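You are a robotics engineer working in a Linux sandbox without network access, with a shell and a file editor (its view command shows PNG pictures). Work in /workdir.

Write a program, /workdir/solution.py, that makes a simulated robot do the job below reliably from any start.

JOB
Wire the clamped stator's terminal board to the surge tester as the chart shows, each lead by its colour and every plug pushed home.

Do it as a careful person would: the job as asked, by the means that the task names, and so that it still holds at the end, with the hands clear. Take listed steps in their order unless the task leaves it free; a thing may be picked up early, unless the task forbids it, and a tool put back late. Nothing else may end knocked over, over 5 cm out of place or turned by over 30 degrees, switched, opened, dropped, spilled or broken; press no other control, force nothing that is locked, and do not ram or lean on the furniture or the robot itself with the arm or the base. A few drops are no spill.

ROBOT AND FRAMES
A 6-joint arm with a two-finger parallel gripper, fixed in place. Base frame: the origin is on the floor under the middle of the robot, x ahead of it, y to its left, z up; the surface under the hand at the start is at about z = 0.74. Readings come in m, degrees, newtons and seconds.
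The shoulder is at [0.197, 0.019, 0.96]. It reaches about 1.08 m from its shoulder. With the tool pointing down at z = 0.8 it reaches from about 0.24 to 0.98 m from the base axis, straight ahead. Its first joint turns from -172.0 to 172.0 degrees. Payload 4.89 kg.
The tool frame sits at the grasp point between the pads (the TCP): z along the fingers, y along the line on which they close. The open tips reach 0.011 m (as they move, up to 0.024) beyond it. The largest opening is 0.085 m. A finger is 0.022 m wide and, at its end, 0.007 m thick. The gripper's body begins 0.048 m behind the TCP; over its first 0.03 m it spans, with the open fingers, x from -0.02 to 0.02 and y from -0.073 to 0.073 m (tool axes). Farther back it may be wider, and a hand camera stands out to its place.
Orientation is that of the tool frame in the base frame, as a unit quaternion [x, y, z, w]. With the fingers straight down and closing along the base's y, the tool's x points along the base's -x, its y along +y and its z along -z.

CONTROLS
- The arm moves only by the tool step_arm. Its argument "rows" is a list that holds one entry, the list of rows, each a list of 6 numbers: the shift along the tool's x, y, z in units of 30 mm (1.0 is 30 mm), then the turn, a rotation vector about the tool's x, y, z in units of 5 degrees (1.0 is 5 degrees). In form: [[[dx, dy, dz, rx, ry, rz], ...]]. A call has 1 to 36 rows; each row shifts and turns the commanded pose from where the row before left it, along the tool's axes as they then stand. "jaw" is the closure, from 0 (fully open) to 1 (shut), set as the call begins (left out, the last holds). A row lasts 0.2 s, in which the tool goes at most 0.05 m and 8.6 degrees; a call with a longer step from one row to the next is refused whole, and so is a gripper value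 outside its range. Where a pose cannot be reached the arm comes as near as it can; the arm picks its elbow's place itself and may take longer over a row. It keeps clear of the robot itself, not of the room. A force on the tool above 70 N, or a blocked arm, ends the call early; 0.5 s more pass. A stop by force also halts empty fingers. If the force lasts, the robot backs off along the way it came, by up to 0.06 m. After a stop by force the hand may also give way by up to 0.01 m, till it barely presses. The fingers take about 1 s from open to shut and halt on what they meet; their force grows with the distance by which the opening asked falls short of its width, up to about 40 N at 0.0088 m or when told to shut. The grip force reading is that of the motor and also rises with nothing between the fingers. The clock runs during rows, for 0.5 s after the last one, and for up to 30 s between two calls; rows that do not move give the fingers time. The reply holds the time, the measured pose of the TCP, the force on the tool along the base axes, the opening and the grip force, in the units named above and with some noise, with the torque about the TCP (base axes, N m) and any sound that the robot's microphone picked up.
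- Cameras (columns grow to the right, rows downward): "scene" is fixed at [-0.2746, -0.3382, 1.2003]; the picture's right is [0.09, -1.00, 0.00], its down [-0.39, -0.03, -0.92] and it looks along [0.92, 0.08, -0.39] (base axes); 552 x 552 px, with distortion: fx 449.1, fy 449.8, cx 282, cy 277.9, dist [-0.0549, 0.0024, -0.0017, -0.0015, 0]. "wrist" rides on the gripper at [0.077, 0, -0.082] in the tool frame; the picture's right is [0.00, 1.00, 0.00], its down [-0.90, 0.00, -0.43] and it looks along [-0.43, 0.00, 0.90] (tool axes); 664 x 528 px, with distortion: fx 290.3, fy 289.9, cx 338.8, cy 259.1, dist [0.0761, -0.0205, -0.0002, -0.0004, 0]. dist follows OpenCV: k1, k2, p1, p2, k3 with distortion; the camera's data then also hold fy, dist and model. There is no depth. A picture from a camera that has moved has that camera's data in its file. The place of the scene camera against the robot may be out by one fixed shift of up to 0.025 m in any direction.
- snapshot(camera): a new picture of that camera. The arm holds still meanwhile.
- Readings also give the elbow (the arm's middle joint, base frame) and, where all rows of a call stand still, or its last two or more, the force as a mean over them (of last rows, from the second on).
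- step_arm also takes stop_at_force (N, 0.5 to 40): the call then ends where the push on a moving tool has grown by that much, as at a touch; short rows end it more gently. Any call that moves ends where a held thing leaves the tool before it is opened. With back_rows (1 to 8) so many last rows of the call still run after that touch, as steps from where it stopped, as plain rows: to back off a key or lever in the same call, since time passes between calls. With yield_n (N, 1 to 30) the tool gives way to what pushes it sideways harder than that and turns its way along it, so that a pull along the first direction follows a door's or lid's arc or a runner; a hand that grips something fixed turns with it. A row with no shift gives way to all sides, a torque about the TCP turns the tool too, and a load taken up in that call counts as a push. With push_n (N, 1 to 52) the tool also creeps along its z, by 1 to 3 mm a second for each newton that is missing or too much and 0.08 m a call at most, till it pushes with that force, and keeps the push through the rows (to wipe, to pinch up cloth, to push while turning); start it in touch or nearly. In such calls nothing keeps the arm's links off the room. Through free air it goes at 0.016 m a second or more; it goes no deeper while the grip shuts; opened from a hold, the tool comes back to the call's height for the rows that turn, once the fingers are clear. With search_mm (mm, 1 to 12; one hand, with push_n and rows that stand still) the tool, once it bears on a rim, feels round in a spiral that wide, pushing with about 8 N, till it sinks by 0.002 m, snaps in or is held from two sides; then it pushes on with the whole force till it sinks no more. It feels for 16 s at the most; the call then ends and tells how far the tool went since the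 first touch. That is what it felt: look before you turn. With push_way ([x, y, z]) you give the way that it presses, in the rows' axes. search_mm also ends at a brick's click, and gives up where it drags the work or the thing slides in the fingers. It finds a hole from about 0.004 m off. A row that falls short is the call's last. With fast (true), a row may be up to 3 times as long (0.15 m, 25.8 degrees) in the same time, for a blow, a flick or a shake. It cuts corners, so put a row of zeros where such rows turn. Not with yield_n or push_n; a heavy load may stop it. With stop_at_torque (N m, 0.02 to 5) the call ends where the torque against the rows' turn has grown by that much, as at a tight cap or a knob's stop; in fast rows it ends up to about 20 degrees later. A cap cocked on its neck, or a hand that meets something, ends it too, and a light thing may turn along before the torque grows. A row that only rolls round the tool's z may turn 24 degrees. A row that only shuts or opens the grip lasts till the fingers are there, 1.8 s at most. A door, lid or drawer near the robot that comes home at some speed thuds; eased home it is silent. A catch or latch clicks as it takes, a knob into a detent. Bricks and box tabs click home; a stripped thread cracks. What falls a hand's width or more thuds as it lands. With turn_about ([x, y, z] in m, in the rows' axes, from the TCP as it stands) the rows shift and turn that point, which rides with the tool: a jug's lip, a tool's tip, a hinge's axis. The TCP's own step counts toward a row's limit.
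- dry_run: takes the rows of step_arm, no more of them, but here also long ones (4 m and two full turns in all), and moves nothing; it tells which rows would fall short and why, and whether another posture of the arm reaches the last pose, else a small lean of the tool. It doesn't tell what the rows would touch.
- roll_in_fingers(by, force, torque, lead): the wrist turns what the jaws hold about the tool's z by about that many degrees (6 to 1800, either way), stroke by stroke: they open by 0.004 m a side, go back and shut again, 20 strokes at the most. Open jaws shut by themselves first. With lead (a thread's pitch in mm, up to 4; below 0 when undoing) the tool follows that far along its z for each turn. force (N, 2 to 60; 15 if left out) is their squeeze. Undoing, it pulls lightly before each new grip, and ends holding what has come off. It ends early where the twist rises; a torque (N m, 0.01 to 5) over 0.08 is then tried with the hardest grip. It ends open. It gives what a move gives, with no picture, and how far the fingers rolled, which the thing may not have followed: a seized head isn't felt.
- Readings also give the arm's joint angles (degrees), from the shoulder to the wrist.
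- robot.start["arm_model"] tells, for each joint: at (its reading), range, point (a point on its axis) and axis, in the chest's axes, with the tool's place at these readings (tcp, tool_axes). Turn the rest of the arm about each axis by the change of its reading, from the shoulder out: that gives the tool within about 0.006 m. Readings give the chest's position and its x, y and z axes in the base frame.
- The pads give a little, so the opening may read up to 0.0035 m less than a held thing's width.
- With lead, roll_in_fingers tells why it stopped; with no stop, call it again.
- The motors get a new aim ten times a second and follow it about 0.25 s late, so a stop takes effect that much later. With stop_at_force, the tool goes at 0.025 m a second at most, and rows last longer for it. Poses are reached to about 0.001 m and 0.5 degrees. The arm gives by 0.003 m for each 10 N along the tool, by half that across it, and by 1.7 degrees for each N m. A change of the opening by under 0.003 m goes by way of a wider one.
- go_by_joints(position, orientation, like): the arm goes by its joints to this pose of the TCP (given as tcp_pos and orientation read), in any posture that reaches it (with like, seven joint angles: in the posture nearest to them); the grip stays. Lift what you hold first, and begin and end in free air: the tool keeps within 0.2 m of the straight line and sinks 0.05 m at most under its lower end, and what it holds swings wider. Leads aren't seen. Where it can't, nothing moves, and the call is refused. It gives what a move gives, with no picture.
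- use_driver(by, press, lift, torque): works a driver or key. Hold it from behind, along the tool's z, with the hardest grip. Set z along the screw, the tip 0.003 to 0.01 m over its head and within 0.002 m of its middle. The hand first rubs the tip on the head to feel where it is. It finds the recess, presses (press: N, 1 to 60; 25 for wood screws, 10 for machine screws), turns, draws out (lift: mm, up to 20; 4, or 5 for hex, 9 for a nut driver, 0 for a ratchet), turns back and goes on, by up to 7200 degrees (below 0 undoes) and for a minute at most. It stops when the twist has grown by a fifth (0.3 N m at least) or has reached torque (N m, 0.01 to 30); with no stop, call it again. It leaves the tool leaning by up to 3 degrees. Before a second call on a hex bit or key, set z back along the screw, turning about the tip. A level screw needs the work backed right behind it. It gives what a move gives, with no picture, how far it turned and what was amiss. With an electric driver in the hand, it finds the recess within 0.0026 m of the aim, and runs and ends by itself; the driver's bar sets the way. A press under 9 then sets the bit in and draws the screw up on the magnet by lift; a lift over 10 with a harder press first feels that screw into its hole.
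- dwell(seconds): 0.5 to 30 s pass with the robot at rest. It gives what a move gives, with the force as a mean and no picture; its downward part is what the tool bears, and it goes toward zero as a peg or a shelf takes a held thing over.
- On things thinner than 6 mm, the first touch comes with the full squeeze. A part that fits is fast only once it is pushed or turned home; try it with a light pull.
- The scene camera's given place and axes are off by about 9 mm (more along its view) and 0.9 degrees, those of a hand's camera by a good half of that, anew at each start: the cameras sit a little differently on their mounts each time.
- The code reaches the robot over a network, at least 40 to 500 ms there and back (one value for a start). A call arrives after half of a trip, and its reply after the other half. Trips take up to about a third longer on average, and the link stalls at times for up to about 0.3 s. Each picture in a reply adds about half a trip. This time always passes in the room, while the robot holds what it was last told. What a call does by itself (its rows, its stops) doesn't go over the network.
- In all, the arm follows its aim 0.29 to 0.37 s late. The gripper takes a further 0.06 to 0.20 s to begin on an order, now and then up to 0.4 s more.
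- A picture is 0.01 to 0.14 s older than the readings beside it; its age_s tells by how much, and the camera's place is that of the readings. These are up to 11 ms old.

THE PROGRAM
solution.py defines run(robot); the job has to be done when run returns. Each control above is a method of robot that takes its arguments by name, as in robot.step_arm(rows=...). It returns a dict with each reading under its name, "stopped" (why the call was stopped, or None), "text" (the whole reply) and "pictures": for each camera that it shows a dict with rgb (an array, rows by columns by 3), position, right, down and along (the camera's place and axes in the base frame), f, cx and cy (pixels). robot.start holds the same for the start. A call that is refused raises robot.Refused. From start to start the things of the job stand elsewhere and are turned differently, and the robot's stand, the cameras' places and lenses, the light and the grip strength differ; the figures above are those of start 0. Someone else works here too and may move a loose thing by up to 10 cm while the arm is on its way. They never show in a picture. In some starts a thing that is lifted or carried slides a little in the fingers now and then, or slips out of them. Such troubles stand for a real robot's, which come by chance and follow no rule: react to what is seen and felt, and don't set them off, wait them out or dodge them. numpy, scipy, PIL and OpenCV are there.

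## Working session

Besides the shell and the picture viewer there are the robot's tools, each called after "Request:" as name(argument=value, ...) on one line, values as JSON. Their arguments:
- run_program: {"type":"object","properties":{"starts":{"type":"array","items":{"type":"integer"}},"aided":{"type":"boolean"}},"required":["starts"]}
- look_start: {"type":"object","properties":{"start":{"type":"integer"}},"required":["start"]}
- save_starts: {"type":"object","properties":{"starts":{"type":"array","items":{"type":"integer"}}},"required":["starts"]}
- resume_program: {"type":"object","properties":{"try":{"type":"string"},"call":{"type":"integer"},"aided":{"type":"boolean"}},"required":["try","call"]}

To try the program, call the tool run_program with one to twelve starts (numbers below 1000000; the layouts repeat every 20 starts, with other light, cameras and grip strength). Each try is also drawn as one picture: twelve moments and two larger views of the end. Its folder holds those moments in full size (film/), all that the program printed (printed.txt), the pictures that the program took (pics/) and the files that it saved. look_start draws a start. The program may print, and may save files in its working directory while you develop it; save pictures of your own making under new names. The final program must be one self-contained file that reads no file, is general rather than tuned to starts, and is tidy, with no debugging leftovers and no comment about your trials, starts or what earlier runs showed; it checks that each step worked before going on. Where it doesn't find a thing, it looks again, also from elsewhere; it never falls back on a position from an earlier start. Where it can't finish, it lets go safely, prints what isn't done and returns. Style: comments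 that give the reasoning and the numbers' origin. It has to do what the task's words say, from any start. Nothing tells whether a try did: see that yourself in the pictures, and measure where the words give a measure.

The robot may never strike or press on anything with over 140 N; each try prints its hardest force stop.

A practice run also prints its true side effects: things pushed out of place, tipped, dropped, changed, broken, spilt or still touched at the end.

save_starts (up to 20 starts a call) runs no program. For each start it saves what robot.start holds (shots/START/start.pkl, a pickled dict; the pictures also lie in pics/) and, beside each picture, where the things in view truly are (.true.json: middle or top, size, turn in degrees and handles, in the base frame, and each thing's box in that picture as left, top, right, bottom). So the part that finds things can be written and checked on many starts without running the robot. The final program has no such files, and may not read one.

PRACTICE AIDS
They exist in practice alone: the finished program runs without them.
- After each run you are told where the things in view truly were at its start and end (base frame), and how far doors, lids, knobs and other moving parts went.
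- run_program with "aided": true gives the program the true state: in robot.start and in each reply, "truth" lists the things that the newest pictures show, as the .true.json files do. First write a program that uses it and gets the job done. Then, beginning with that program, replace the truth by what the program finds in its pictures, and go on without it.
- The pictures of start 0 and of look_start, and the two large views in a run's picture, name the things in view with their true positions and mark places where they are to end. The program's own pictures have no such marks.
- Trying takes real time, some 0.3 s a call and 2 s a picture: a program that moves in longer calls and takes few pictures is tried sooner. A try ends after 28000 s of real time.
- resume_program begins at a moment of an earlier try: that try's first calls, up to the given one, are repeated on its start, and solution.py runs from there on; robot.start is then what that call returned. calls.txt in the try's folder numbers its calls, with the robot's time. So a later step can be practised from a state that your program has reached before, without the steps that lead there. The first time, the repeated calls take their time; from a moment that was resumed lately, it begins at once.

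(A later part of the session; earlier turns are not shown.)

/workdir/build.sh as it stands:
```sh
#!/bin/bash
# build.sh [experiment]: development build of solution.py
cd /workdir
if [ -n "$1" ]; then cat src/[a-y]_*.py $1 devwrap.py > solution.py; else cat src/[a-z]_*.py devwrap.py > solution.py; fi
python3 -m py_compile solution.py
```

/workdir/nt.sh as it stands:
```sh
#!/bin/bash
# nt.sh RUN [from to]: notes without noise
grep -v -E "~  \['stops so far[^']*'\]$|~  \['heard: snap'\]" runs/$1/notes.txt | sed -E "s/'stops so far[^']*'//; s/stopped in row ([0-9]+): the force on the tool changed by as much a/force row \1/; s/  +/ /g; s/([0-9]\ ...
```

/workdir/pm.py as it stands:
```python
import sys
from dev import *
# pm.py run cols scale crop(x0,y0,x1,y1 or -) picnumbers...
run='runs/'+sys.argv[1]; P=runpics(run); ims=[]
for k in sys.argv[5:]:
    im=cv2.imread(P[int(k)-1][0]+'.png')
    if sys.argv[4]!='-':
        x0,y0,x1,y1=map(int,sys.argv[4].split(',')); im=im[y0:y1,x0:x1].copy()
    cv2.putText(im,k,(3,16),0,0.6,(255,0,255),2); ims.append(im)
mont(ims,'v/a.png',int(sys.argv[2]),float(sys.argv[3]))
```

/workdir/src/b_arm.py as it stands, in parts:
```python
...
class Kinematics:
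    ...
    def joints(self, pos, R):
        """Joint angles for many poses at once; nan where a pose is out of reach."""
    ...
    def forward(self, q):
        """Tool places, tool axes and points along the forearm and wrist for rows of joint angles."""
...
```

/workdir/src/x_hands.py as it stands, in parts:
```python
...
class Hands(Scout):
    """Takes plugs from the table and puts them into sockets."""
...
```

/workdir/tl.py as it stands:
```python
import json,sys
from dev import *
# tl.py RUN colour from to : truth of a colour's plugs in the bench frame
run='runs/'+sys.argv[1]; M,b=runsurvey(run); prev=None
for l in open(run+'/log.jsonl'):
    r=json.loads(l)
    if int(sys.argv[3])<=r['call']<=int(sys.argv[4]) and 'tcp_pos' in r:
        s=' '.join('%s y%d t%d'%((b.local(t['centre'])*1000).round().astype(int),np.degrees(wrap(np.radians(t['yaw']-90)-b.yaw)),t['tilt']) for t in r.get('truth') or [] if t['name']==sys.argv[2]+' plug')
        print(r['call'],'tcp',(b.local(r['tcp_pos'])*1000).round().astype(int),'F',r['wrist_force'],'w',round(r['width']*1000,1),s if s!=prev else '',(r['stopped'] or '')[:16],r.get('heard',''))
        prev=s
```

View /workdir/v/a.png

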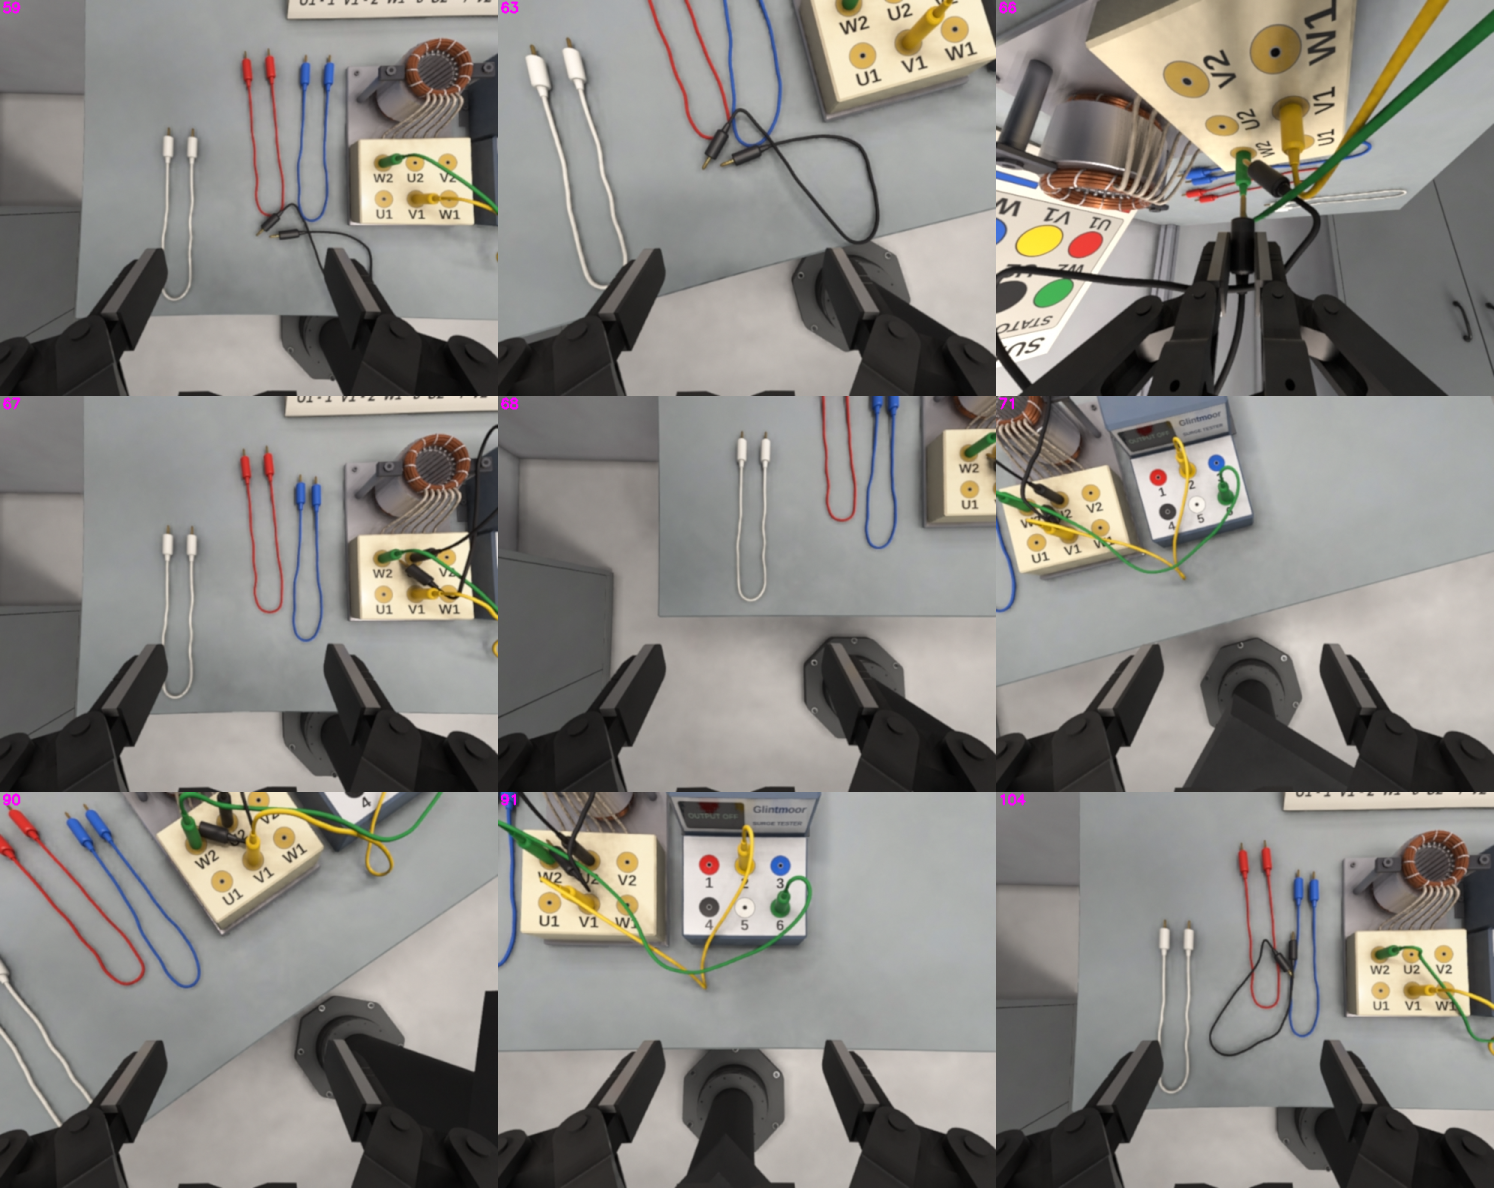

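```bash
cd /workdir && grep -l dry_run exp*.py t*.py; cat exp6.py | cut -c1-260 | head -40; ls runs
```

```text
exp4.py
def run(robot):
    J=Hands(robot); views=J.survey(); b=J.bench
    want=J.colours_of_sockets(views); note(want)
    order=[3,11,5,9,4,10,6,2,7,1,8,0]
    for socket in order:
        colour=want[socket]
        sv=0.3 if colour in('red','blue','white') else -0.3
        for attempt in range(2):
          try:
            view=J.look_at(b.at(0.0,sv),0.33,yaw=b.yaw)
            top=TopView(view,b,RADIUS,b.at(0.0,sv),0.33)
            plugs=[J.lying([view],p) for p in top.plugs(colour)[:3]]
            plugs=[p for p in plugs if p.quality>0.75]
            mate=[i for i in J.standing if J.standing[i]==colour]
            side=np.sign(b.local(b.sockets[mate[0]]-b.sockets[socket]+b.origin)[1]) if mate else np.sign(sv)
            plans=[(J.plan(p,socket,side),p) for p in plugs]
            plans=[x for x in plans if x[0]]
            note('==',colour,socket,len(plugs),len(plans))
            if not plans: break
            (cost,kin,slant,yaw),plug=min(plans,key=lambda x:x[0][0])
            note('plan',cost,kin.sense,np.degrees(slant),np.degrees(yaw-b.yaw),b.local(plug.face))
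            held=J.take(plug,view,kin,slant)
            path=J.carry_path(J.arm.aim,held,socket,yaw,kin,-0.003)
            ok=J.arm.follow(path[:58],step=0.03,settle=2)
            J.arm.look(); note("held",*held); f0=J.arm.force
            ok=J.arm.follow(path[58:],step=0.03,settle=2)
            note('carried',ok,J.arm.width,f0,J.arm.force)
            J.arm.trim()
            J.arm.look(); note("held",*held)
            ok=J.insert(held,socket,yaw)
            if not ok:
                J.arm.look()
                J.sweep(held,socket,yaw)
                ok=J.insert(held,socket,yaw)
            J.let_go()
            J.standing[socket]=colour
            J.look_at(b.at(-0.04,0,0.04),0.33,yaw=b.yaw,lean=0.3)
            break
          except Trouble as e:
            note('trouble',e)
002_start1
003_start0
004_start0
005_start0
006_start1
006_start14
006_start15
006_start17
006_start3
006_start9
007_start9
008_start9
009_start0
009_start12
010_start0
010_start12
010_start4
010_start6
011_start12
012_start0
012_start1
012_start12
012_start17
012_start2
012_start4
013_start10
013_start13
013_start14
013_start16
013_start17
013_start18
013_start19
013_start2
013_start4
013_start5
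013_start7
013_start9
```

```bash
cd /workdir && cat exp4.py | cut -c1-220
```

```text
import re
def run(robot):
    J=Job(robot); K=J.kin; A=J.arm
    A.go_by_joints(np.r_[K.base[:2], 1.13] + 0.42 * heading(-0.5), tool_axes(-0.5, 0.8, np.pi))
    q0=K.joints(*A.aim)[0]
    def dry(qs):
        P,Rs,_=K.forward(qs); rows=[];here,axes=A.aim
        for pl,new in zip(P,Rs):
            rows.append([float(v) for v in np.r_[axes.T @ (pl - here) / 0.03, np.degrees(Rot.from_matrix(axes.T @ new).as_rotvec()) / 5]]); here,axes=pl,new
        try: t=robot._r.dry_run(rows=[rows])['text']
        except robot.Refused as e: return 'refused '+str(e)
        m=re.search(r'row (\d+)',t)
        return None if not m else int(m.group(1))-1
    for q2,q3 in ((-10,110),(0,100),(10,100),(20,100),(30,100),(35,110),(40,100),(45,85),(50,70),(60,60)):
        for a,b in ((-100,-150),(60,130)):
            q=np.radians([a,q2,q3,q2+q3-180+50,-90,0]); q1=q.copy(); q1[0]=np.radians(b)
            qs=np.vstack([np.linspace(q0,q,9)[1:-1],np.linspace(q,q1,26)])
            k=dry(qs); print(q2,q3,k if not isinstance(k,int) else np.degrees(qs[k]).round(1))
    rng=np.random.default_rng(0); out=[]
    while len(out)<150:
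        az=rng.uniform(-1.3,1.0)
        p=np.r_[K.base[:2],rng.uniform(0.77,1.05)]+rng.uniform(0.15,0.33)*heading(az)
        R=tool_axes(az+rng.uniform(-1.2,1.2),rng.uniform(0.3,1.1),rng.uniform(-np.pi,np.pi))
        qa=K.joints(p+0.25*heading(az),R)[0]
        qs=K.joints(p+np.linspace(0.25,0,26)[:,None]*heading(az),np.array([R]*26))
        qs=qs[:np.argmin(np.r_[K.within(qs)&(qs[:,0]>np.radians(-104)),False])]
        if len(qs)<12: continue
        qs=np.vstack([np.linspace(q0,qa,10)[1:-1],qs]); k=dry(qs)
        out.append(dict(qs=qs.tolist(),k=k))
    _json.dump(out,open('dry.json','w'))
```

```bash
cd /workdir && cat > exp8.py <<'E'
import re
def run(robot):
    J=Hands(robot); A=J.arm; K=A.kin
    def dry(qs):
        P,Rs,_=K.forward(qs); rows=[];here,axes=A.aim
        for pl,new in zip(P,Rs):
            rows.append([float(v) for v in np.r_[axes.T @ (pl - here) / 0.03, np.degrees(Rot.from_matrix(axes.T @ new).as_rotvec()) / 5]]); here,axes=pl,new
        try: t=robot._r.dry_run(rows=[rows])['text']
        except robot.Refused as e: return 'refused '+str(e)
        m=re.search(r'row (\d+)',t)
        return None if not m else (int(m.group(1))-1,t[:120])
    q0=K.joints(*A.aim)[0]
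    for q1 in range(-140,141,10):
        out=[]
        for q3,(a,b) in ((115,(10,-45)),(90,(0,70))):
            if q1<-100: a=-20 if b>0 else -10
            q=np.radians([q1,a,q3,a+q3,90,0]); qe=np.radians([q1,b,q3,b+q3,90,0])
            if b>0: qe[2]=np.radians(30); qe[3]=qe[1]+qe[2]
            qs=np.vstack([np.linspace(q0,q,9)[1:-1],np.linspace(q,qe,28)])
            k=dry(qs); out.append(k if not isinstance(k,tuple) else (np.degrees(qs[k[0]])[:3].round(0),k[1][-70:]))
        print(q1,*out)
E
./build.sh exp8.py
```

```text
(no output)
```

Request:
run_program(starts=[14], aided=true)

```text
start 14: the program ran to its end; ended at 4 s after 58 calls; force stops 0; side effects: none; picture: runs/014_start14/film.png
truly, at the start (base frame, m): red test lead middle [0.351, 0.711, 0.746]; red plug middle [0.491, 0.734, 0.747], turned -86.0 degrees; red plug middle [0.487, 0.692, 0.748], turned -88.0 degrees; yellow test lead middle [0.334, 0.176, 0.743]; yellow plug middle [0.474, 0.177, 0.747], turned -97.0 degrees; yellow plug middle [0.469, 0.139, 0.747], turned -97.0 degrees; blue test lead middle [0.377, 0.66, 0.745]; blue plug middle [0.515, 0.644, 0.747], turned -101.0 degrees; blue plug middle [0.507, 0.611, 0.747], turned -103.0 degrees; black test lead middle [0.353, 0.024, 0.744]; black plug middle [0.48, -0.035, 0.748], turned -124.0 degrees; black plug middle [0.459, -0.068, 0.748], turned -123.0 degrees; white test lead middle [0.407, 0.752, 0.744]; white plug middle [0.507, 0.85, 0.747], turned -55.0 degrees; white plug middle [0.531, 0.821, 0.747], turned -53.0 degrees; green test lead middle [0.391, -0.021, 0.744]
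truly, at the end (base frame, m): red test lead middle [0.351, 0.711, 0.746]; red plug middle [0.491, 0.734, 0.747], turned -86.0 degrees; red plug middle [0.487, 0.692, 0.748], turned -88.0 degrees; yellow test lead middle [0.334, 0.176, 0.743]; yellow plug middle [0.474, 0.177, 0.747], turned -97.0 degrees; yellow plug middle [0.469, 0.139, 0.747], turned -97.0 degrees; blue test lead middle [0.377, 0.66, 0.745]; blue plug middle [0.515, 0.644, 0.747], turned -101.0 degrees; blue plug middle [0.507, 0.611, 0.747], turned -103.0 degrees; black test lead middle [0.353, 0.024, 0.744]; black plug middle [0.48, -0.035, 0.748], turned -124.0 degrees; black plug middle [0.459, -0.068, 0.748], turned -123.0 degrees; white test lead middle [0.407, 0.752, 0.744]; white plug middle [0.507, 0.85, 0.747], turned -55.0 degrees; white plug middle [0.531, 0.821, 0.747], turned -53.0 degrees; green test lead middle [0.391, -0.021, 0.744]
 16, 17, 18, 19, 20, 21, 22, 23, 24, 25, 26, 27, 28, 29, 30, 31')
-130 (array([-111.,   -9.,  113.]), ' 15, 16, 17, 18, 19, 20, 21, 22, 23, 24, 25, 26, 27, 28, 29, 30, 31, 3') (array([-93., -15.,  93.]), '14, 15, 16, 17, 18, 19, 20, 21, 22, 23, 24, 25, 26, 27, 28, 29, 30, 31')
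-120 (array([-120.,  -10.,  115.]), ', 16, 17, 18, 19, 20, 21, 22, 23, 24, 25, 26, 27, 28, 29, 30, 31, 32, ') (array([-103.,  -18.,   91.]), ' 15, 16, 17, 18, 19, 20, 21, 22, 23, 24, 25, 26, 27, 28, 29, 30, 31, 3')
-110 (array([-110.,  -10.,  115.]), ', 16, 17, 18, 19, 20, 21, 22, 23, 24, 25, 26, 27, 28, 29, 30, 31, 32, ') (array([-94., -18.,  91.]), ' 15, 16, 17, 18, 19, 20, 21, 22, 23, 24, 25, 26 (row 7: the arm would ')
-100 None None
-90 None None
-80 None None
-70 None None
-60 None None
-50 None None
-40 None None
-30 None None
-20 None None
-10 None None
0 None None
10 None None
20 None None
30 (array([ 30., -33., 115.]), "row 29: the arm would meet the robot's body; short by 0.016 m and 0.0 ") None
40 (array([ 40., -21., 115.]), "30, 31, 32, 33, 34, 35 (row 23: the arm would meet the robot's body; s") None
50 (array([ 50., -19., 115.]), "29, 30, 31, 32, 33, 34, 35 (row 22: the arm would meet the robot's bod") None
60 (array([ 60., -16., 115.]), "28, 29, 30, 31, 32, 33, 34, 35 (row 21: the arm would meet the robot's") None
70 (array([ 70., -19., 115.]), "29, 30, 31, 32, 33, 34, 35 (row 22: the arm would meet the robot's bod") None
80 (array([ 80., -14., 115.]), '27, 28, 29, 30, 31, 32, 33, 34, 35 (row 20: the arm would meet the rob') None
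90 (array([ 90., -12., 115.]), '26, 27, 28, 29, 30, 31, 32, 33, 34, 35 (row 19: the arm would meet the') None
100 (array([100.,  -8., 115.]), '24, 25, 26, 27, 28, 29, 30, 31, 32, 33, 34, 35 (row 17: the arm would ') None
110 (array([110.,  -4., 115.]), '22, 23, 24, 25, 26, 27, 28, 29, 30, 31, 32, 33, 34, 35 (row 15: the ar') None
120 (array([120.,  -0., 115.]), '20, 21, 22, 23, 24, 25, 26, 27, 28, 29, 30, 31, 32, 33, 34, 35 (row 13') (array([120.,   0.,  90.]), " the robot's body; short by 0.022 m and 3.0 degrees; another posture o")
130 (array([130.,   4., 115.]), '18, 19, 20, 21, 22, 23, 24, 25, 26, 27, 28, 29, 30, 31, 32, 33, 34, 35') (array([130.,   0.,  90.]), "ld meet the robot's body; short by 0.111 m and 15.0 degrees; another p")
140 (array([140.,   8., 115.]), '6, 17, 18, 19, 20, 21, 22, 23, 24, 25, 26, 27, 28, 29, 30, 31, 32, 33,') (array([125.,  -0.,  91.]), "(row 7: the arm would meet the robot's body; short by 0.074 m and 10.0")
```

```bash
cd /workdir && grep -H -E " haul [a-z]+ -?1|thud" runs/013_*/notes.txt | cut -c1-110; for a in "14 yellow 64 72" "14 red 404 410" "17 yellow 118 124" "17 green 187 193" "18 green 335 341"; do set -- $a; echo $a; python3 tl.py 013_start$1 $2 $3 $4 | cut -c1-150; done
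```

```text
runs/013_start14/notes.txt:[54 p17 t157.3] haul yellow 1 [-0.0745  0.27    0.0225] -30.0
runs/013_start14/notes.txt:[196 p42 t654.0] haul yellow 1 [-0.0745  0.27    0.0225] 0.0
runs/013_start14/notes.txt:[397 p85 t1358.2] haul red -1 [0.0055 0.27   0.0225] 80.0
runs/013_start16/notes.txt:[205 p58 t631.8] haul black -1 [0.0055 0.27   0.0225] 0.0
runs/013_start16/notes.txt:[217 p58 t734.3]   ~  ['heard: thud']
runs/013_start16/notes.txt:[281 p78 t973.8] haul black -1 [0.0055 0.27   0.0225] 10.0
runs/013_start16/notes.txt:[348 p103 t1208.8] haul black -1 [0.0055 0.27   0.0225] 10.0
runs/013_start17/notes.txt:[110 p29 t362.7] haul yellow -1 [0.0055 0.27   0.0225] -10.0
runs/013_start17/notes.txt:[180 p42 t710.9] haul green -1 [0.0055 0.27   0.0225] 0.0
runs/013_start18/notes.txt:[327 p60 t1121.0] haul green -1 [0.0055 0.27   0.0225] 0.0
runs/013_start5/notes.txt:[54 p17 t144.1] haul yellow -1 [ 0.0055 -0.27    0.0225] -10.0
14 yellow 64 72
64 tcp [-18 219 558] F [-0.2, -0.5, -0.7] w 14.9 [ 23 187 195] y53 t1 [  6 218 547] y158 t92  
65 tcp [-75 269  52] F [-0.1, 0.0, -0.1] w 14.9 [-13 338   8] y167 t90 [-53 269  37] y-179 t90  
66 tcp [-75 269  25] F [0.6, 0.1, 1.1] w 14.9 [-14 331   8] y160 t88 [-53 268  10] y-179 t90 stopped in row 1 
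67 tcp [-75 269  25] F [-0.3, -1.3, 0.1] w 23.7 [-13 329   8] y155 t88 [-55 274   7] y-150 t90  
68 tcp [-75 269  74] F [-0.1, -0.1, -0.5] w 23.7 [-13 330   8] y154 t88 [-67 285   7] y-127 t90  
69 tcp [ 109 -118  270] F [0.1, -0.2, 0.1] w 84.8   
70 tcp [ -16 -330  269] F [-0.8, -0.9, 0.0] w 84.8   
72 tcp [  70 -408  390] F [-0.1, -0.3, 0.3] w 84.8 [-67 285   7] y-127 t90  
14 red 404 410
404 tcp [ 87 331 531] F [1.0, -0.6, 0.6] w 14.8 [106 349 527] y116 t83 [ 84 417  73] y122 t12  
405 tcp [  5 271  52] F [-0.3, 0.2, -0.1] w 14.8 [ 27 270  37] y179 t91 [-53 437   8] y-82 t90  
406 tcp [  5 270  23] F [-0.2, -0.3, -0.1] w 14.8 [ 27 270   9] y179 t91 [-54 437   8] y-82 t90  
407 tcp [  5 270  23] F [0.7, 0.1, 0.0] w 23.6 [ 25 266   7] y175 t90 [-54 437   8] y-82 t90  
408 tcp [  5 270  72] F [0.5, -0.1, 0.5] w 23.6 [  1 244   8] y91 t90 [-61 435   8] y-82 t90  
409 tcp [-114  287  219] F [-0.2, 0.5, -0.2] w 85.0   
17 yellow 118 124
118 tcp [ 43 237 547] F [-0.6, -0.6, -0.3] w 15.0 [ 31 236  96] y-175 t6 [ 69 235 543] y-165 t114  
119 tcp [  6 269  53] F [-0.1, -0.1, 0.2] w 15.0 [  5 412  15] y-137 t62 [ 27 269  36] y-179 t90  
120 tcp [  6 269  38] F [-0.6, 0.2, 0.4] w 15.0 [  5 412  15] y-137 t62 [ 28 269  22] y-179 t90 stopped in row 6 
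121 tcp [  5 269  38] F [-0.7, 1.5, -1.4] w 23.7 [  5 414  10] y34 t99 [ 27 268  22] y-24 t114  
122 tcp [  6 269  88] F [0.0, 0.0, 0.3] w 23.7 [  9 407   8] y26 t90 [ 27 242  11] y-31 t102  
123 tcp [ -55 -269  248] F [-0.8, -0.6, -0.4] w 85.3   
17 green 187 193
187 tcp [ 54 311 548] F [1.4, 1.3, -0.4] w 14.6   
188 tcp [  6 270  53] F [-0.2, 0.0, -0.7] w 14.6   
189 tcp [  5 270  36] F [1.2, -0.4, 0.6] w 14.6  stopped in row 7 
190 tcp [  5 270  36] F [-0.2, 0.1, 0.4] w 23.9   
191 tcp [  5 270  87] F [-0.4, 0.3, -0.4] w 23.9   
192 tcp [ -55 -270  251] F [0.3, -0.4, -0.3] w 85.3   
18 green 335 341
335 tcp [ 55 245 556] F [0.0, 0.3, -0.3] w 14.8 [ 81 245 550] y-24 t83  
336 tcp [  7 269  53] F [0.3, -0.3, -0.3] w 14.8 [ 31 269  38] y179 t90  
337 tcp [  7 269  32] F [-0.6, -0.2, -0.2] w 14.8 [ 31 269  18] y179 t90 stopped in row 8 
338 tcp [  7 269  32] F [0.5, -0.4, 0.0] w 23.5 [ 31 270  11] y108 t84  
339 tcp [  7 269  82] F [0.2, 0.6, -0.3] w 23.5 [  9 275  31] y141 t48  
340 tcp [ -69 -330  250] F [-0.3, 0.7, -0.3] w 85.4 [ 30 -77  47] y136 t90  
```

```bash
cd /workdir && for s in 2 4 5 7 9 10 13 19; do echo "== $s"; ./nt.sh 013_start$s | grep -E " (plan|move|lean|draw|haul|trouble|rake|hooked|check|end)( |$)" | awk '{printf "%s:%s ", substr($3,2,length($3)-4), $4; if($4=="trouble") printf "(%s %s %s %s) ", $6,$7,$8,$9}'; echo; done
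```

```text
== 2
44:plan 98:plan 166:move 196:lean 234:trouble (plug has slid in) 262:plan 325:plan 405:plan 478:plan 564:plan 616:plan 691:plan 747:plan 824:plan 876:plan 955:end 
== 4
49:move 75:lean 110:plan 182:plan 235:plan 315:plan 368:plan 442:plan 524:plan 602:plan 669:plan 742:plan 831:plan 929:end 
== 5
47:plan 103:draw 124:trouble (fingers closed to 0.0) 144:== 144:haul 243:plan 319:plan 402:plan 451:plan 526:plan 580:plan 657:plan 726:plan 909:rake 951:plan 1015:plan 1076:rake 1094:rake 1144:plan 1237:plan 1344:end 
== 7
58:plan 111:plan 187:plan 237:plan 316:plan 367:plan 454:move 513:plan 617:plan 702:plan 755:plan 842:plan 955:rake 978:rake 1024:rake 1044:rake 1088:rake 1109:rake 1165:trouble (plug has slid in) 1182:draw 1215:plan 1288:plan 1413:end 
== 9
51:move 73:trouble (hand was stopped on) 89:move 118:lean 156:plan 245:move 284:plan 350:hooked 363:plan 452:plan 512:plan 608:move 640:lean 698:plan 783:plan 838:plan 916:plan 992:plan 1097:end 
== 10
44:plan 103:plan 179:plan 236:plan 321:plan 382:plan 470:move 519:plan 590:plan 674:move 719:plan 786:plan 866:plan 895:trouble (is no way from) 907:plan 978:plan 1077:end 
== 13
50:draw 67:trouble (fingers closed to 0.3) 84:== 84:draw 124:plan 182:plan 261:plan 334:move 361:lean 475:plan 542:move 574:lean 650:move 702:plan 795:plan 914:plan 976:plan 1046:plan 1095:plan 1155:rake 1199:end 
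== 19
50:move 104:plan 157:plan 231:move 261:lean 319:plan 399:plan 451:plan 530:plan 601:plan 686:move 748:plan 824:plan 922:draw 971:plan 976:trouble (is no room for) 986:plan 991:trouble (is no room for) 1001:== 1001:draw 1037:plan 1111:plan 1213:end 
```

```bash
cd /workdir && for a in "14 yellow 41 48" "13 yellow 18 27" "5 yellow 40 48"; do set -- $a; echo $a; ./nt.sh 013_start$1 $3 $4; python3 tl.py 013_start$1 $2 $3 $4 | cut -c1-150; done; python3 pm.py 013_start14 3 0.75 - 14 15; cp v/a.png v/b.png;  python3 pm.py 013_start13 3 0.75 - 9 10; cp v/a.png v/c.png; python3 pm.py 013_start5 3 0.75 - 14 15; python3 -c "
import cv2,numpy as np
cv2.imwrite('v/a.png',np.vstack([cv2.imread('v/%s.png'%k)[:,:996] for k in 'bca']))"
```

```text
14 yellow 41 48
[43 p15 t132.1] cable 0.898 -0.002
[44 p15 t133.9] ~ force row 2 []
[45 p15 t135.0] ~ force row 2 []
[47 p15 t136.9] grip 0.0 [-0.04 0.16 0.02]
[47 p15 t136.9] trouble the fingers closed to 0.0 mm, not on what they were meant for alone
41 tcp [ -84 -162  182] F [0.3, -0.1, -0.5] w 24.0 [  23 -187    8] y171 t90 [ 26 -93  53] y-52 t0  
42 tcp [ -85 -163   77] F [0.9, -0.2, -0.5] w 24.0 [  23 -188    8] y171 t90 [ 26 -93  53] y-52 t0  
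44 tcp [ -84 -162   60] F [0.4, -0.7, 1.0] w 16.0 [  24 -188    8] y171 t90 [ 26 -93  53] y-52 t0 stopped in row 2 
45 tcp [ -84 -162   60] F [-0.7, 1.1, 1.8] w 16.0  stopped in row 2 
46 tcp [ -84 -162   61] F [-0.3, 1.1, 0.6] w 16.0   
47 tcp [ -84 -162   61] F [0.6, 0.1, 0.8] w 0.0   
48 tcp [ -84 -162   62] F [-0.2, 0.6, 0.3] w 24.0   
13 yellow 18 27
[19 p9 t50.7] == yellow 7 connect 2 0
[19 p9 t50.7] == yellow 7 move_plug 2 0
[19 p9 t50.7] == yellow 7 connect 2 0
[19 p9 t50.7] == yellow 7 draw_cable 2 0
[19 p9 t50.7] draw 45 [ 0.004 -0.198 0.002 ] [-0.068 -0.098 0. ] [-0.033 -0.256 0.002 ] -1 2.341 0.261
[21 p10 t60.5] cable 0.935 0.0
[23 p10 t65.0] ~ force row 7 []
[25 p10 t67.1] grip 0.000 [ 0.16 -0.12 0.52]
[25 p10 t67.1] trouble the fingers closed to 0.3 mm, not on what they were meant for alone
18 tcp [ -38 -212  141] F [-0.2, 0.0, -0.8] w 85.2 [  55 -213    7] y163 t90 [  44 -250    7] y163 t90  
20 tcp [   8 -201   76] F [0.2, -0.2, 0.6] w 23.5   
22 tcp [   7 -204   41] F [-0.2, -0.2, -0.1] w 15.6   
23 tcp [   7 -204   30] F [-0.1, -0.4, 1.4] w 15.6 [  54 -211   12] y164 t105 [  44 -250    7] y163 t90 stopped in row 7 
24 tcp [   8 -204   31] F [0.2, -0.1, 0.5] w 15.6 [  55 -211   12] y162 t106 [  44 -250    7] y163 t90  
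25 tcp [   8 -204   31] F [-0.7, 0.3, 0.2] w 0.3 [  46 -217   12] y166 t105 [  44 -250    7] y163 t90  
26 tcp [   8 -204   31] F [0.2, -0.6, 0.5] w 24.2 [  58 -210   11] y157 t104 [  44 -250    7] y163 t90  
27 tcp [   8 -203   81] F [-0.7, -0.3, 0.5] w 24.2 [  59 -212    8] y163 t90 [  44 -250    7] y163 t90  
5 yellow 40 48
[40 p14 t103.3] == yellow 4 connect 1 0
[40 p14 t103.3] == yellow 4 move_plug 1 0
[40 p14 t103.3] == yellow 4 draw_cable 1 0
[40 p14 t103.3] draw 19 [-0.071 -0.169 0.002] [-0.102 0.183 0. ] [-0.11 -0.089 0.002 ] -1 0.4 1.047
[43 p15 t118.4] cable 0.902 0.0
[44 p15 t120.8] ~ force row 2 []
[45 p15 t121.8] ~ force row 2 []
[47 p15 t124.2] ~ stopped in row 1: the held thing left the tool; the commande []
[47 p15 t124.2] grip 0.0 [-0.78 -1.07 0.35]
[47 p15 t124.2] trouble the fingers closed to 0.0 mm, not on what they were meant for alone
41 tcp [ -88 -172  171] F [0.8, -0.1, -0.3] w 24.3 [  51 -191    8] y-10 t90 [ 26 -92  53] y-53 t1  
42 tcp [ -89 -172   74] F [0.1, 0.3, -0.3] w 24.3 [  52 -192    8] y-9 t90 [ 26 -93  53] y-53 t1  
44 tcp [ -87 -170   45] F [0.4, -0.7, -0.1] w 16.6 [  52 -192    8] y-8 t90 [ 26 -93  53] y-53 t0 stopped in row 2 
45 tcp [ -87 -170   45] F [-1.6, 0.2, 1.2] w 16.6  stopped in row 2 
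46 tcp [ -88 -170   46] F [0.2, 0.8, -0.5] w 16.6   
47 tcp [ -87 -170   46] F [0.3, 0.2, 0.9] w 0.0  stopped in row 1 
48 tcp [ -88 -170   46] F [-0.3, 0.6, -0.1] w 24.0   
```

View /workdir/v/a.png

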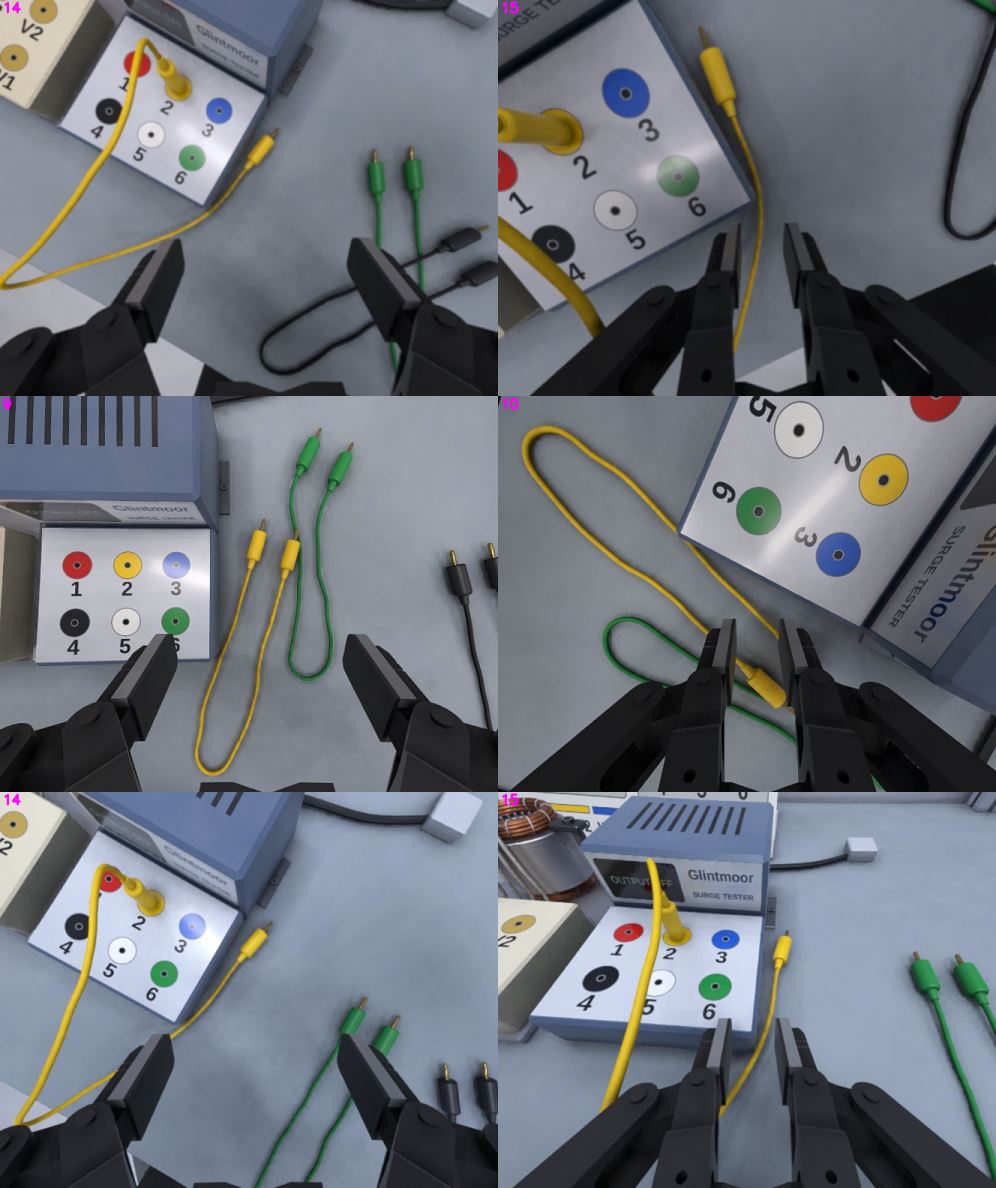

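```bash
cd /workdir && ./nt.sh 013_start2 62 100 | cut -c1-140; python3 tl.py 013_start2 green 70 90 | cut -c1-140; echo; ./nt.sh 013_start10 300 325 | cut -c1-140; echo; ./nt.sh 013_start19 300 350 | cut -c1-140
```

```text
[63 p18 t177.9] near 0.878 [-0.423 0.603 -0.145] -0.011
[66 p18 t184.8] grip 0.014 [-0.23 0.12 0.03]
[70 p18 t196.8] lean 30.0 -50.0 [-0.559 -0.163 0.582]
[72 p19 t198.3] grip 0.014 [0.05 0.35 0.46]
[76 p21 t217.7] held [ 0.004 -0. 0.038] [0.503 0. 0.864] -4.583 -7.2 -0.3
[77 p21 t234.0] trouble the plug has slid in the fingers
[83 p22 t250.9] seen gre 1.00 3.3, gre 1.00 3.1, bla 1.00 3.5, bla 1.00 3.9, []
[85 p23 t262.1] == green 11 connect 2 1
[85 p23 t262.1] plan -1 30.0 -50.0 [ 0.005 -0.269 0.007]
[87 p24 t271.2] near 1.0 [-0.187 0.027 0.254] 0.015
[90 p24 t278.0] grip 0.014 [-0.09 0.1 -0.1 ]
[94 p26 t296.7] held [0.004 0. 0.037] [0.500 0. 0.865] -3.437 -0.3 -0.2
[97 p26 t306.4] in [0. 0. 0.] [-0.756 0.465 5.939] [-0.85 2.88 4.69]
[98 p26 t309.2] home [ 0.6 0.1 -0.860] [-0.73 2. 18.52] 1
70 tcp [ -16 -290   23] F [0.6, 1.5, 2.3] w 18.1   
72 tcp [ -16 -290   23] F [0.0, 0.2, 0.5] w 14.8 [  -3 -298    7] y-34 t90  
73 tcp [ -34 -124  214] F [0.7, -0.7, -0.2] w 14.8 [ -25 -136  198] y-172 t2  
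75 tcp [ -55 -124  199] F [0.8, -0.5, 0.0] w 14.8   
77 tcp [ -16 -289   52] F [0.5, 0.7, 0.9] w 14.8   
78 tcp [ -15 -289   23] F [0.0, -0.3, 0.3] w 14.8   
79 tcp [ -15 -289   23] F [-0.3, 0.0, -0.2] w 23.4   
80 tcp [ -16 -289   72] F [0.2, -0.2, 0.6] w 23.4   
81 tcp [ -15 -290  220] F [-0.1, -0.9, 0.5] w 23.4   
82 tcp [ -70 -330  250] F [-0.2, 0.7, 0.0] w 85.3   
84 tcp [-102 -267  141] F [-0.3, 0.7, 0.5] w 85.3   
86 tcp [ -28 -265   71] F [0.6, -1.1, 0.5] w 24.0   
88 tcp [ -29 -265   35] F [-0.1, 0.3, 0.0] w 24.0   
89 tcp [ -29 -265   22] F [-0.5, -0.2, 0.1] w 24.0   
90 tcp [ -29 -265   22] F [-0.7, 0.3, 0.0] w 14.6   

[302 p64 t1013.1] near 1.0 [ 0.471 -0.081 0.258] 0.006
[305 p64 t1019.9] grip 0.014 [-0.18 -0.18 -0.08]
[309 p66 t1049.9] held [ 0.007 -0. 0.036] [0.643 0. 0.765] -1.145 -0.3 0.2
[312 p66 t1058.3] ~ force row 8 []
[312 p66 t1058.3] in [0. 0. 0.] [ 0.008 -0.114 8.647] [-0.1 0.4 -2.3]
[313 p66 t1061.6] home [-0.2 0. -0.352] [ 0.58 3.07 13.77] 1
[319 p66 t1077.9] end

[301 p65 t991.5] near 0.969 [0.029 0.530 0.161] -0.028
[301 p65 t991.5] trouble there is no room for the hand at the plug
[304 p66 t996.8] seen whi 1.00 5.8, whi 0.91 6.1, []
[306 p67 t1001.4] == white 2 move_plug 1 3
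[306 p67 t1001.4] == white 2 connect 1 3
[306 p67 t1001.4] == white white haul 1 3
[306 p67 t1001.4] == white 2 draw_cable 1 3
[306 p67 t1001.4] draw 21 [0.130 0.474 0.002 ] [-0.09 -0.079 0. ] [0.079 0.427 0.002 ] 1 0.4 0.785
[308 p68 t1005.7] cable 0.348 0.0
[312 p68 t1013.5] grip 0.002 [0. 0.05 0.11]
[319 p69 t1033.3] seen whi 0.94 6.4, whi 0.94 5.9, []
[321 p70 t1037.7] == white 2 connect 2 4
[321 p70 t1037.7] plan 1 35.0 70.0 [0.113 0.395 0.007]
[323 p71 t1042.7] near 1.0 [ 0.154 0.328 -0.098] -0.016
[326 p71 t1049.6] grip 0.014 [ 0.1 -0.08 -0.03]
[330 p73 t1079.3] held [0.005 0. 0.035] [ 0.569 -0. 0.822] 0.573 -0.4 0.3
[333 p73 t1089.0] in [0. 0. 0.] [-0.010 0.485 6.223] [0.08 1.25 3.85]
[334 p73 t1091.9] home [-0.2 -0.3 -0.876] [-1.37 1.65 14.04] 1
[340 p74 t1108.0] seen whi 0.97 0.5, []
[342 p75 t1111.4] == white 10 connect 1 0
[342 p75 t1111.4] plan -1 45.0 80.0 [0.012 0.301 0.006]
[346 p76 t1148.3] near 1.0 [ 0.028 0.072 -0.427] -0.088
[349 p76 t1155.2] grip 0.014 [-0.18 0.05 0.1 ]
```

```bash
cd /workdir && ./nt.sh 013_start7 228 340 | grep -v "~ force" | cut -c1-120
```

```text
[228 p52 t772.9] grip 0.014 [-0.01 -0.18 0.12]
[232 p54 t802.2] held [0.004 0. 0.037] [0.501 0. 0.865 ] -1.145 -0.7 1.3
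[235 p54 t811.5] in [0. 0. 0.] [ 0.454 0.636 14.093] [-0.3 0.3 1.2]
[236 p54 t813.6] in [ 0.165 -1.105 0. ] [ 1.754 -1.963 14.493] [0.2 0.5 1.4]
[237 p54 t816.8] in [-0.122 -0.696 0. ] [0.254 0.636 6.293] [0.48 0.73 3.26]
[238 p54 t819.6] home [-0.3 -0.2 -1.106] [ 1.55 3.47 12.28] 1
[244 p55 t835.6] seen whi 0.97 4.6, whi 0.94 4.4, []
[246 p56 t842.9] == white 2 connect 2 0
[246 p56 t842.9] plan 1 35.0 70.0 [0.221 0.401 0.007]
[252 p57 t868.2] near 1.0 [-0.961 0.999 0.199] -0.014
[255 p57 t875.1] grip 0.014 [ 0.06 0.22 -0.07]
[259 p59 t908.2] held [ 0.005 -0. 0.037] [ 0.572 -0. 0.820] 5.156 -1.0 1.2
[262 p59 t917.5] in [0. 0. 0.] [-0.457 -0.174 15.301] [-0.4 0.6 1.2]
[263 p59 t919.7] in [1.358 0.635 0. ] [ 1.643 0.425 14.901] [-0.8 0.3 0.7]
[264 p59 t922.0] in [-1.811 -0.846 0. ] [-1.857 -0.874 14.901] [0.3 0.8 0.8]
[265 p59 t924.2] in [0.029 1.117 0. ] [ 0.943 1.125 14.701] [0.1 0.1 1. ]
[266 p59 t926.5] in [ 0.635 -1.358 0. ] [-0.857 -1.674 14.401] [ 0.3 -0.1 -0.3]
[267 p59 t928.9] in [ 1.088 -1.147 0. ] [ 2.543 -0.574 13.901] [-0.5 -0.1 0.4]
[268 p59 t931.4] in [-1.088 1.147 0. ] [-1.857 0.725 13.401] [0.2 0.4 0.3]
[269 p59 t934.0] in [ 0.635 -1.358 0. ] [ 0.243 -1.174 13.001] [ 0.4 0.4 -0.7]
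[270 p59 t936.6] in [2.959 1.934 0. ] [ 3.743 2.525 12.301] [-0.4 0.2 0.5]
[271 p59 t939.5] ~ stopped in row 11: the force on the tool changed by as much []
[271 p59 t939.5] in [-0.182 1.570 0. ] [-0.557 0.725 11.601] [-0.7 -0.4 -0.7]
[272 p59 t942.3] ~ stopped in row 10: the force on the tool changed by as much []
[272 p59 t942.3] in [-3.170 -1.481 0. ] [-3.057 -1.474 10.801] [0.3 0.7 0.1]
[273 p59 t945.5] ~ stopped in row 12: the force on the tool changed by as much []
[273 p59 t945.5] in [2.506 1.723 0. ] [2.743 2.425 9.901] [-0.1 -0.1 0.5]
[274 p59 t949.0] home [1.6 0.1 0.101] [ 4.5 3.25 13.55] 0
[275 p59 t950.9] home [ 0.7 0. -3.898] [ 4.91 1.68 11.71] 0
[276 p59 t952.7] home [ 1. -0.5 -7.598] [3.02 1.67 8.95] 0
[277 p59 t955.3] rake 0 [ 0.05 -0.29 -0.33]
[280 p59 t969.0] in [0. 0. 0.] [-0.2 0.2 6.001] [0.23 0.19 0.24]
[281 p59 t971.8] home [ 0.1 -0.3 -6.198] [ 0.1 -0.07 -0.01] 0
[282 p59 t973.7] home [ 0. -0.2 -7.598] [-0.27 -0.1 2.56] 0
[283 p59 t975.5] home [ 0. -0.3 -7.798] [-0.21 0.88 7.24] 0
[284 p59 t978.0] rake 1 [-0.06 -0.01 -0.09]
[287 p59 t988.0] in [0. 0. 0.] [0.3 0. 5.701] [ 0.14 0.06 -0.23]
[288 p59 t990.9] home [-0.3 -0.2 -5.898] [-0.45 -0.34 0.31] 0
[289 p59 t992.7] home [-0.5 -0.3 -7.898] [-0.26 -0.17 0.82] 0
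[290 p59 t994.6] home [-0.4 -0.4 -8.298] [0.36 0.66 6.76] 0
[295 p61 t1004.3] held [0.005 0.001 0.037] [ 0.572 -0. 0.820] -14.896 -5.9 1.5
[298 p61 t1015.1] in [0. 0. 0.] [0.177 0.405 3.804] [ 0.5 -0.49 2.83]
[299 p61 t1017.9] home [-0.4 0. -6.695] [-0.08 -0.61 4.85] 0
[300 p61 t1019.8] home [-0.4 0. -6.795] [ 0.51 -1.16 9.53] 0
[301 p61 t1021.6] home [-0.1 -0.1 -7.195] [-0.23 -0.02 15.09] 0
[302 p61 t1024.3] rake 2 [ 0.28 -0.94 -0.44]
[303 p61 t1030.1] ~ stopped in row 17: the force on the tool changed by as much []
[305 p61 t1035.0] in [0. 0. 0.] [-0.1 -0.5 4.104] [ 0.4 -0.39 0.7 ]
[306 p61 t1037.8] home [-0.1 0.3 -7.295] [ 0.1 -0.39 1.92] 0
[307 p61 t1039.7] home [ 0.1 0.1 -7.395] [-0.82 0.53 7.07] 0
[308 p61 t1041.5] home [ 0.3 -0.2 -7.395] [-1.61 0.84 12.27] 0
[309 p61 t1044.2] rake 3 [ 0.19 -0.67 -0.19]
[312 p61 t1052.6] in [0. 0. 0.] [-0.3 -0.2 4.304] [-0.01 -0.47 0.26]
[313 p61 t1055.5] home [-0.2 0.3 -7.295] [-0.14 -0.7 2.24] 0
[314 p61 t1057.3] home [-0.1 0.1 -7.395] [-0.78 0. 7.86] 0
[315 p61 t1059.2] home [-0.1 0.1 -7.395] [-0.27 -0.49 12.07] 0
[320 p63 t1068.8] held [-0.001 0.001 0.034] [ 0.342 -0. 0.939] -2.864 0.0 1.6
[323 p63 t1079.1] in [0. 0. 0.] [ 1.006 -0.024 -0.095] [ 0.22 -0.29 0.54]
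[324 p63 t1081.9] home [-0.8 0. -7.295] [-1.78 1.61 12.02] 0
[325 p63 t1083.8] home [-0.7 -0.2 -7.395] [-2.63 2.32 16.77] 0
[326 p63 t1085.6] home [-0.7 -0.2 -7.395] [-2.99 1.13 23.13] 0
[327 p63 t1088.3] rake 4 [ 0.36 -0.5 -0.52]
[328 p63 t1095.5] ~ stopped in row 21: the force on the tool changed by as much []
[330 p63 t1100.7] in [0. 0. 0.] [ 0.8 -0.4 3.604] [-0.02 -0.37 0.31]
[331 p63 t1103.5] home [-0.2 -0.3 -7.195] [-0.13 0.35 2.61] 0
[332 p63 t1105.4] home [-0.2 -0.4 -7.195] [-0.73 1.16 7.25] 0
[333 p63 t1107.2] home [-0.2 -0.4 -7.295] [-1.79 1.93 14.5 ] 0
[334 p63 t1109.9] rake 5 [-0.14 -0.04 -0.07]
[337 p63 t1118.2] in [0. 0. 0.] [0.4 0.6 4.404] [0.25 0. 0.28]
[338 p63 t1121.1] home [ 0.3 -0.5 -7.095] [-0.51 -0.36 1.66] 0
[339 p63 t1122.9] home [ 0.3 -0.8 -7.195] [-1.22 0.41 6.95] 0
[340 p63 t1124.8] home [ 0.4 -0.9 -7.495] [-1.43 1.28 11.83] 0
```

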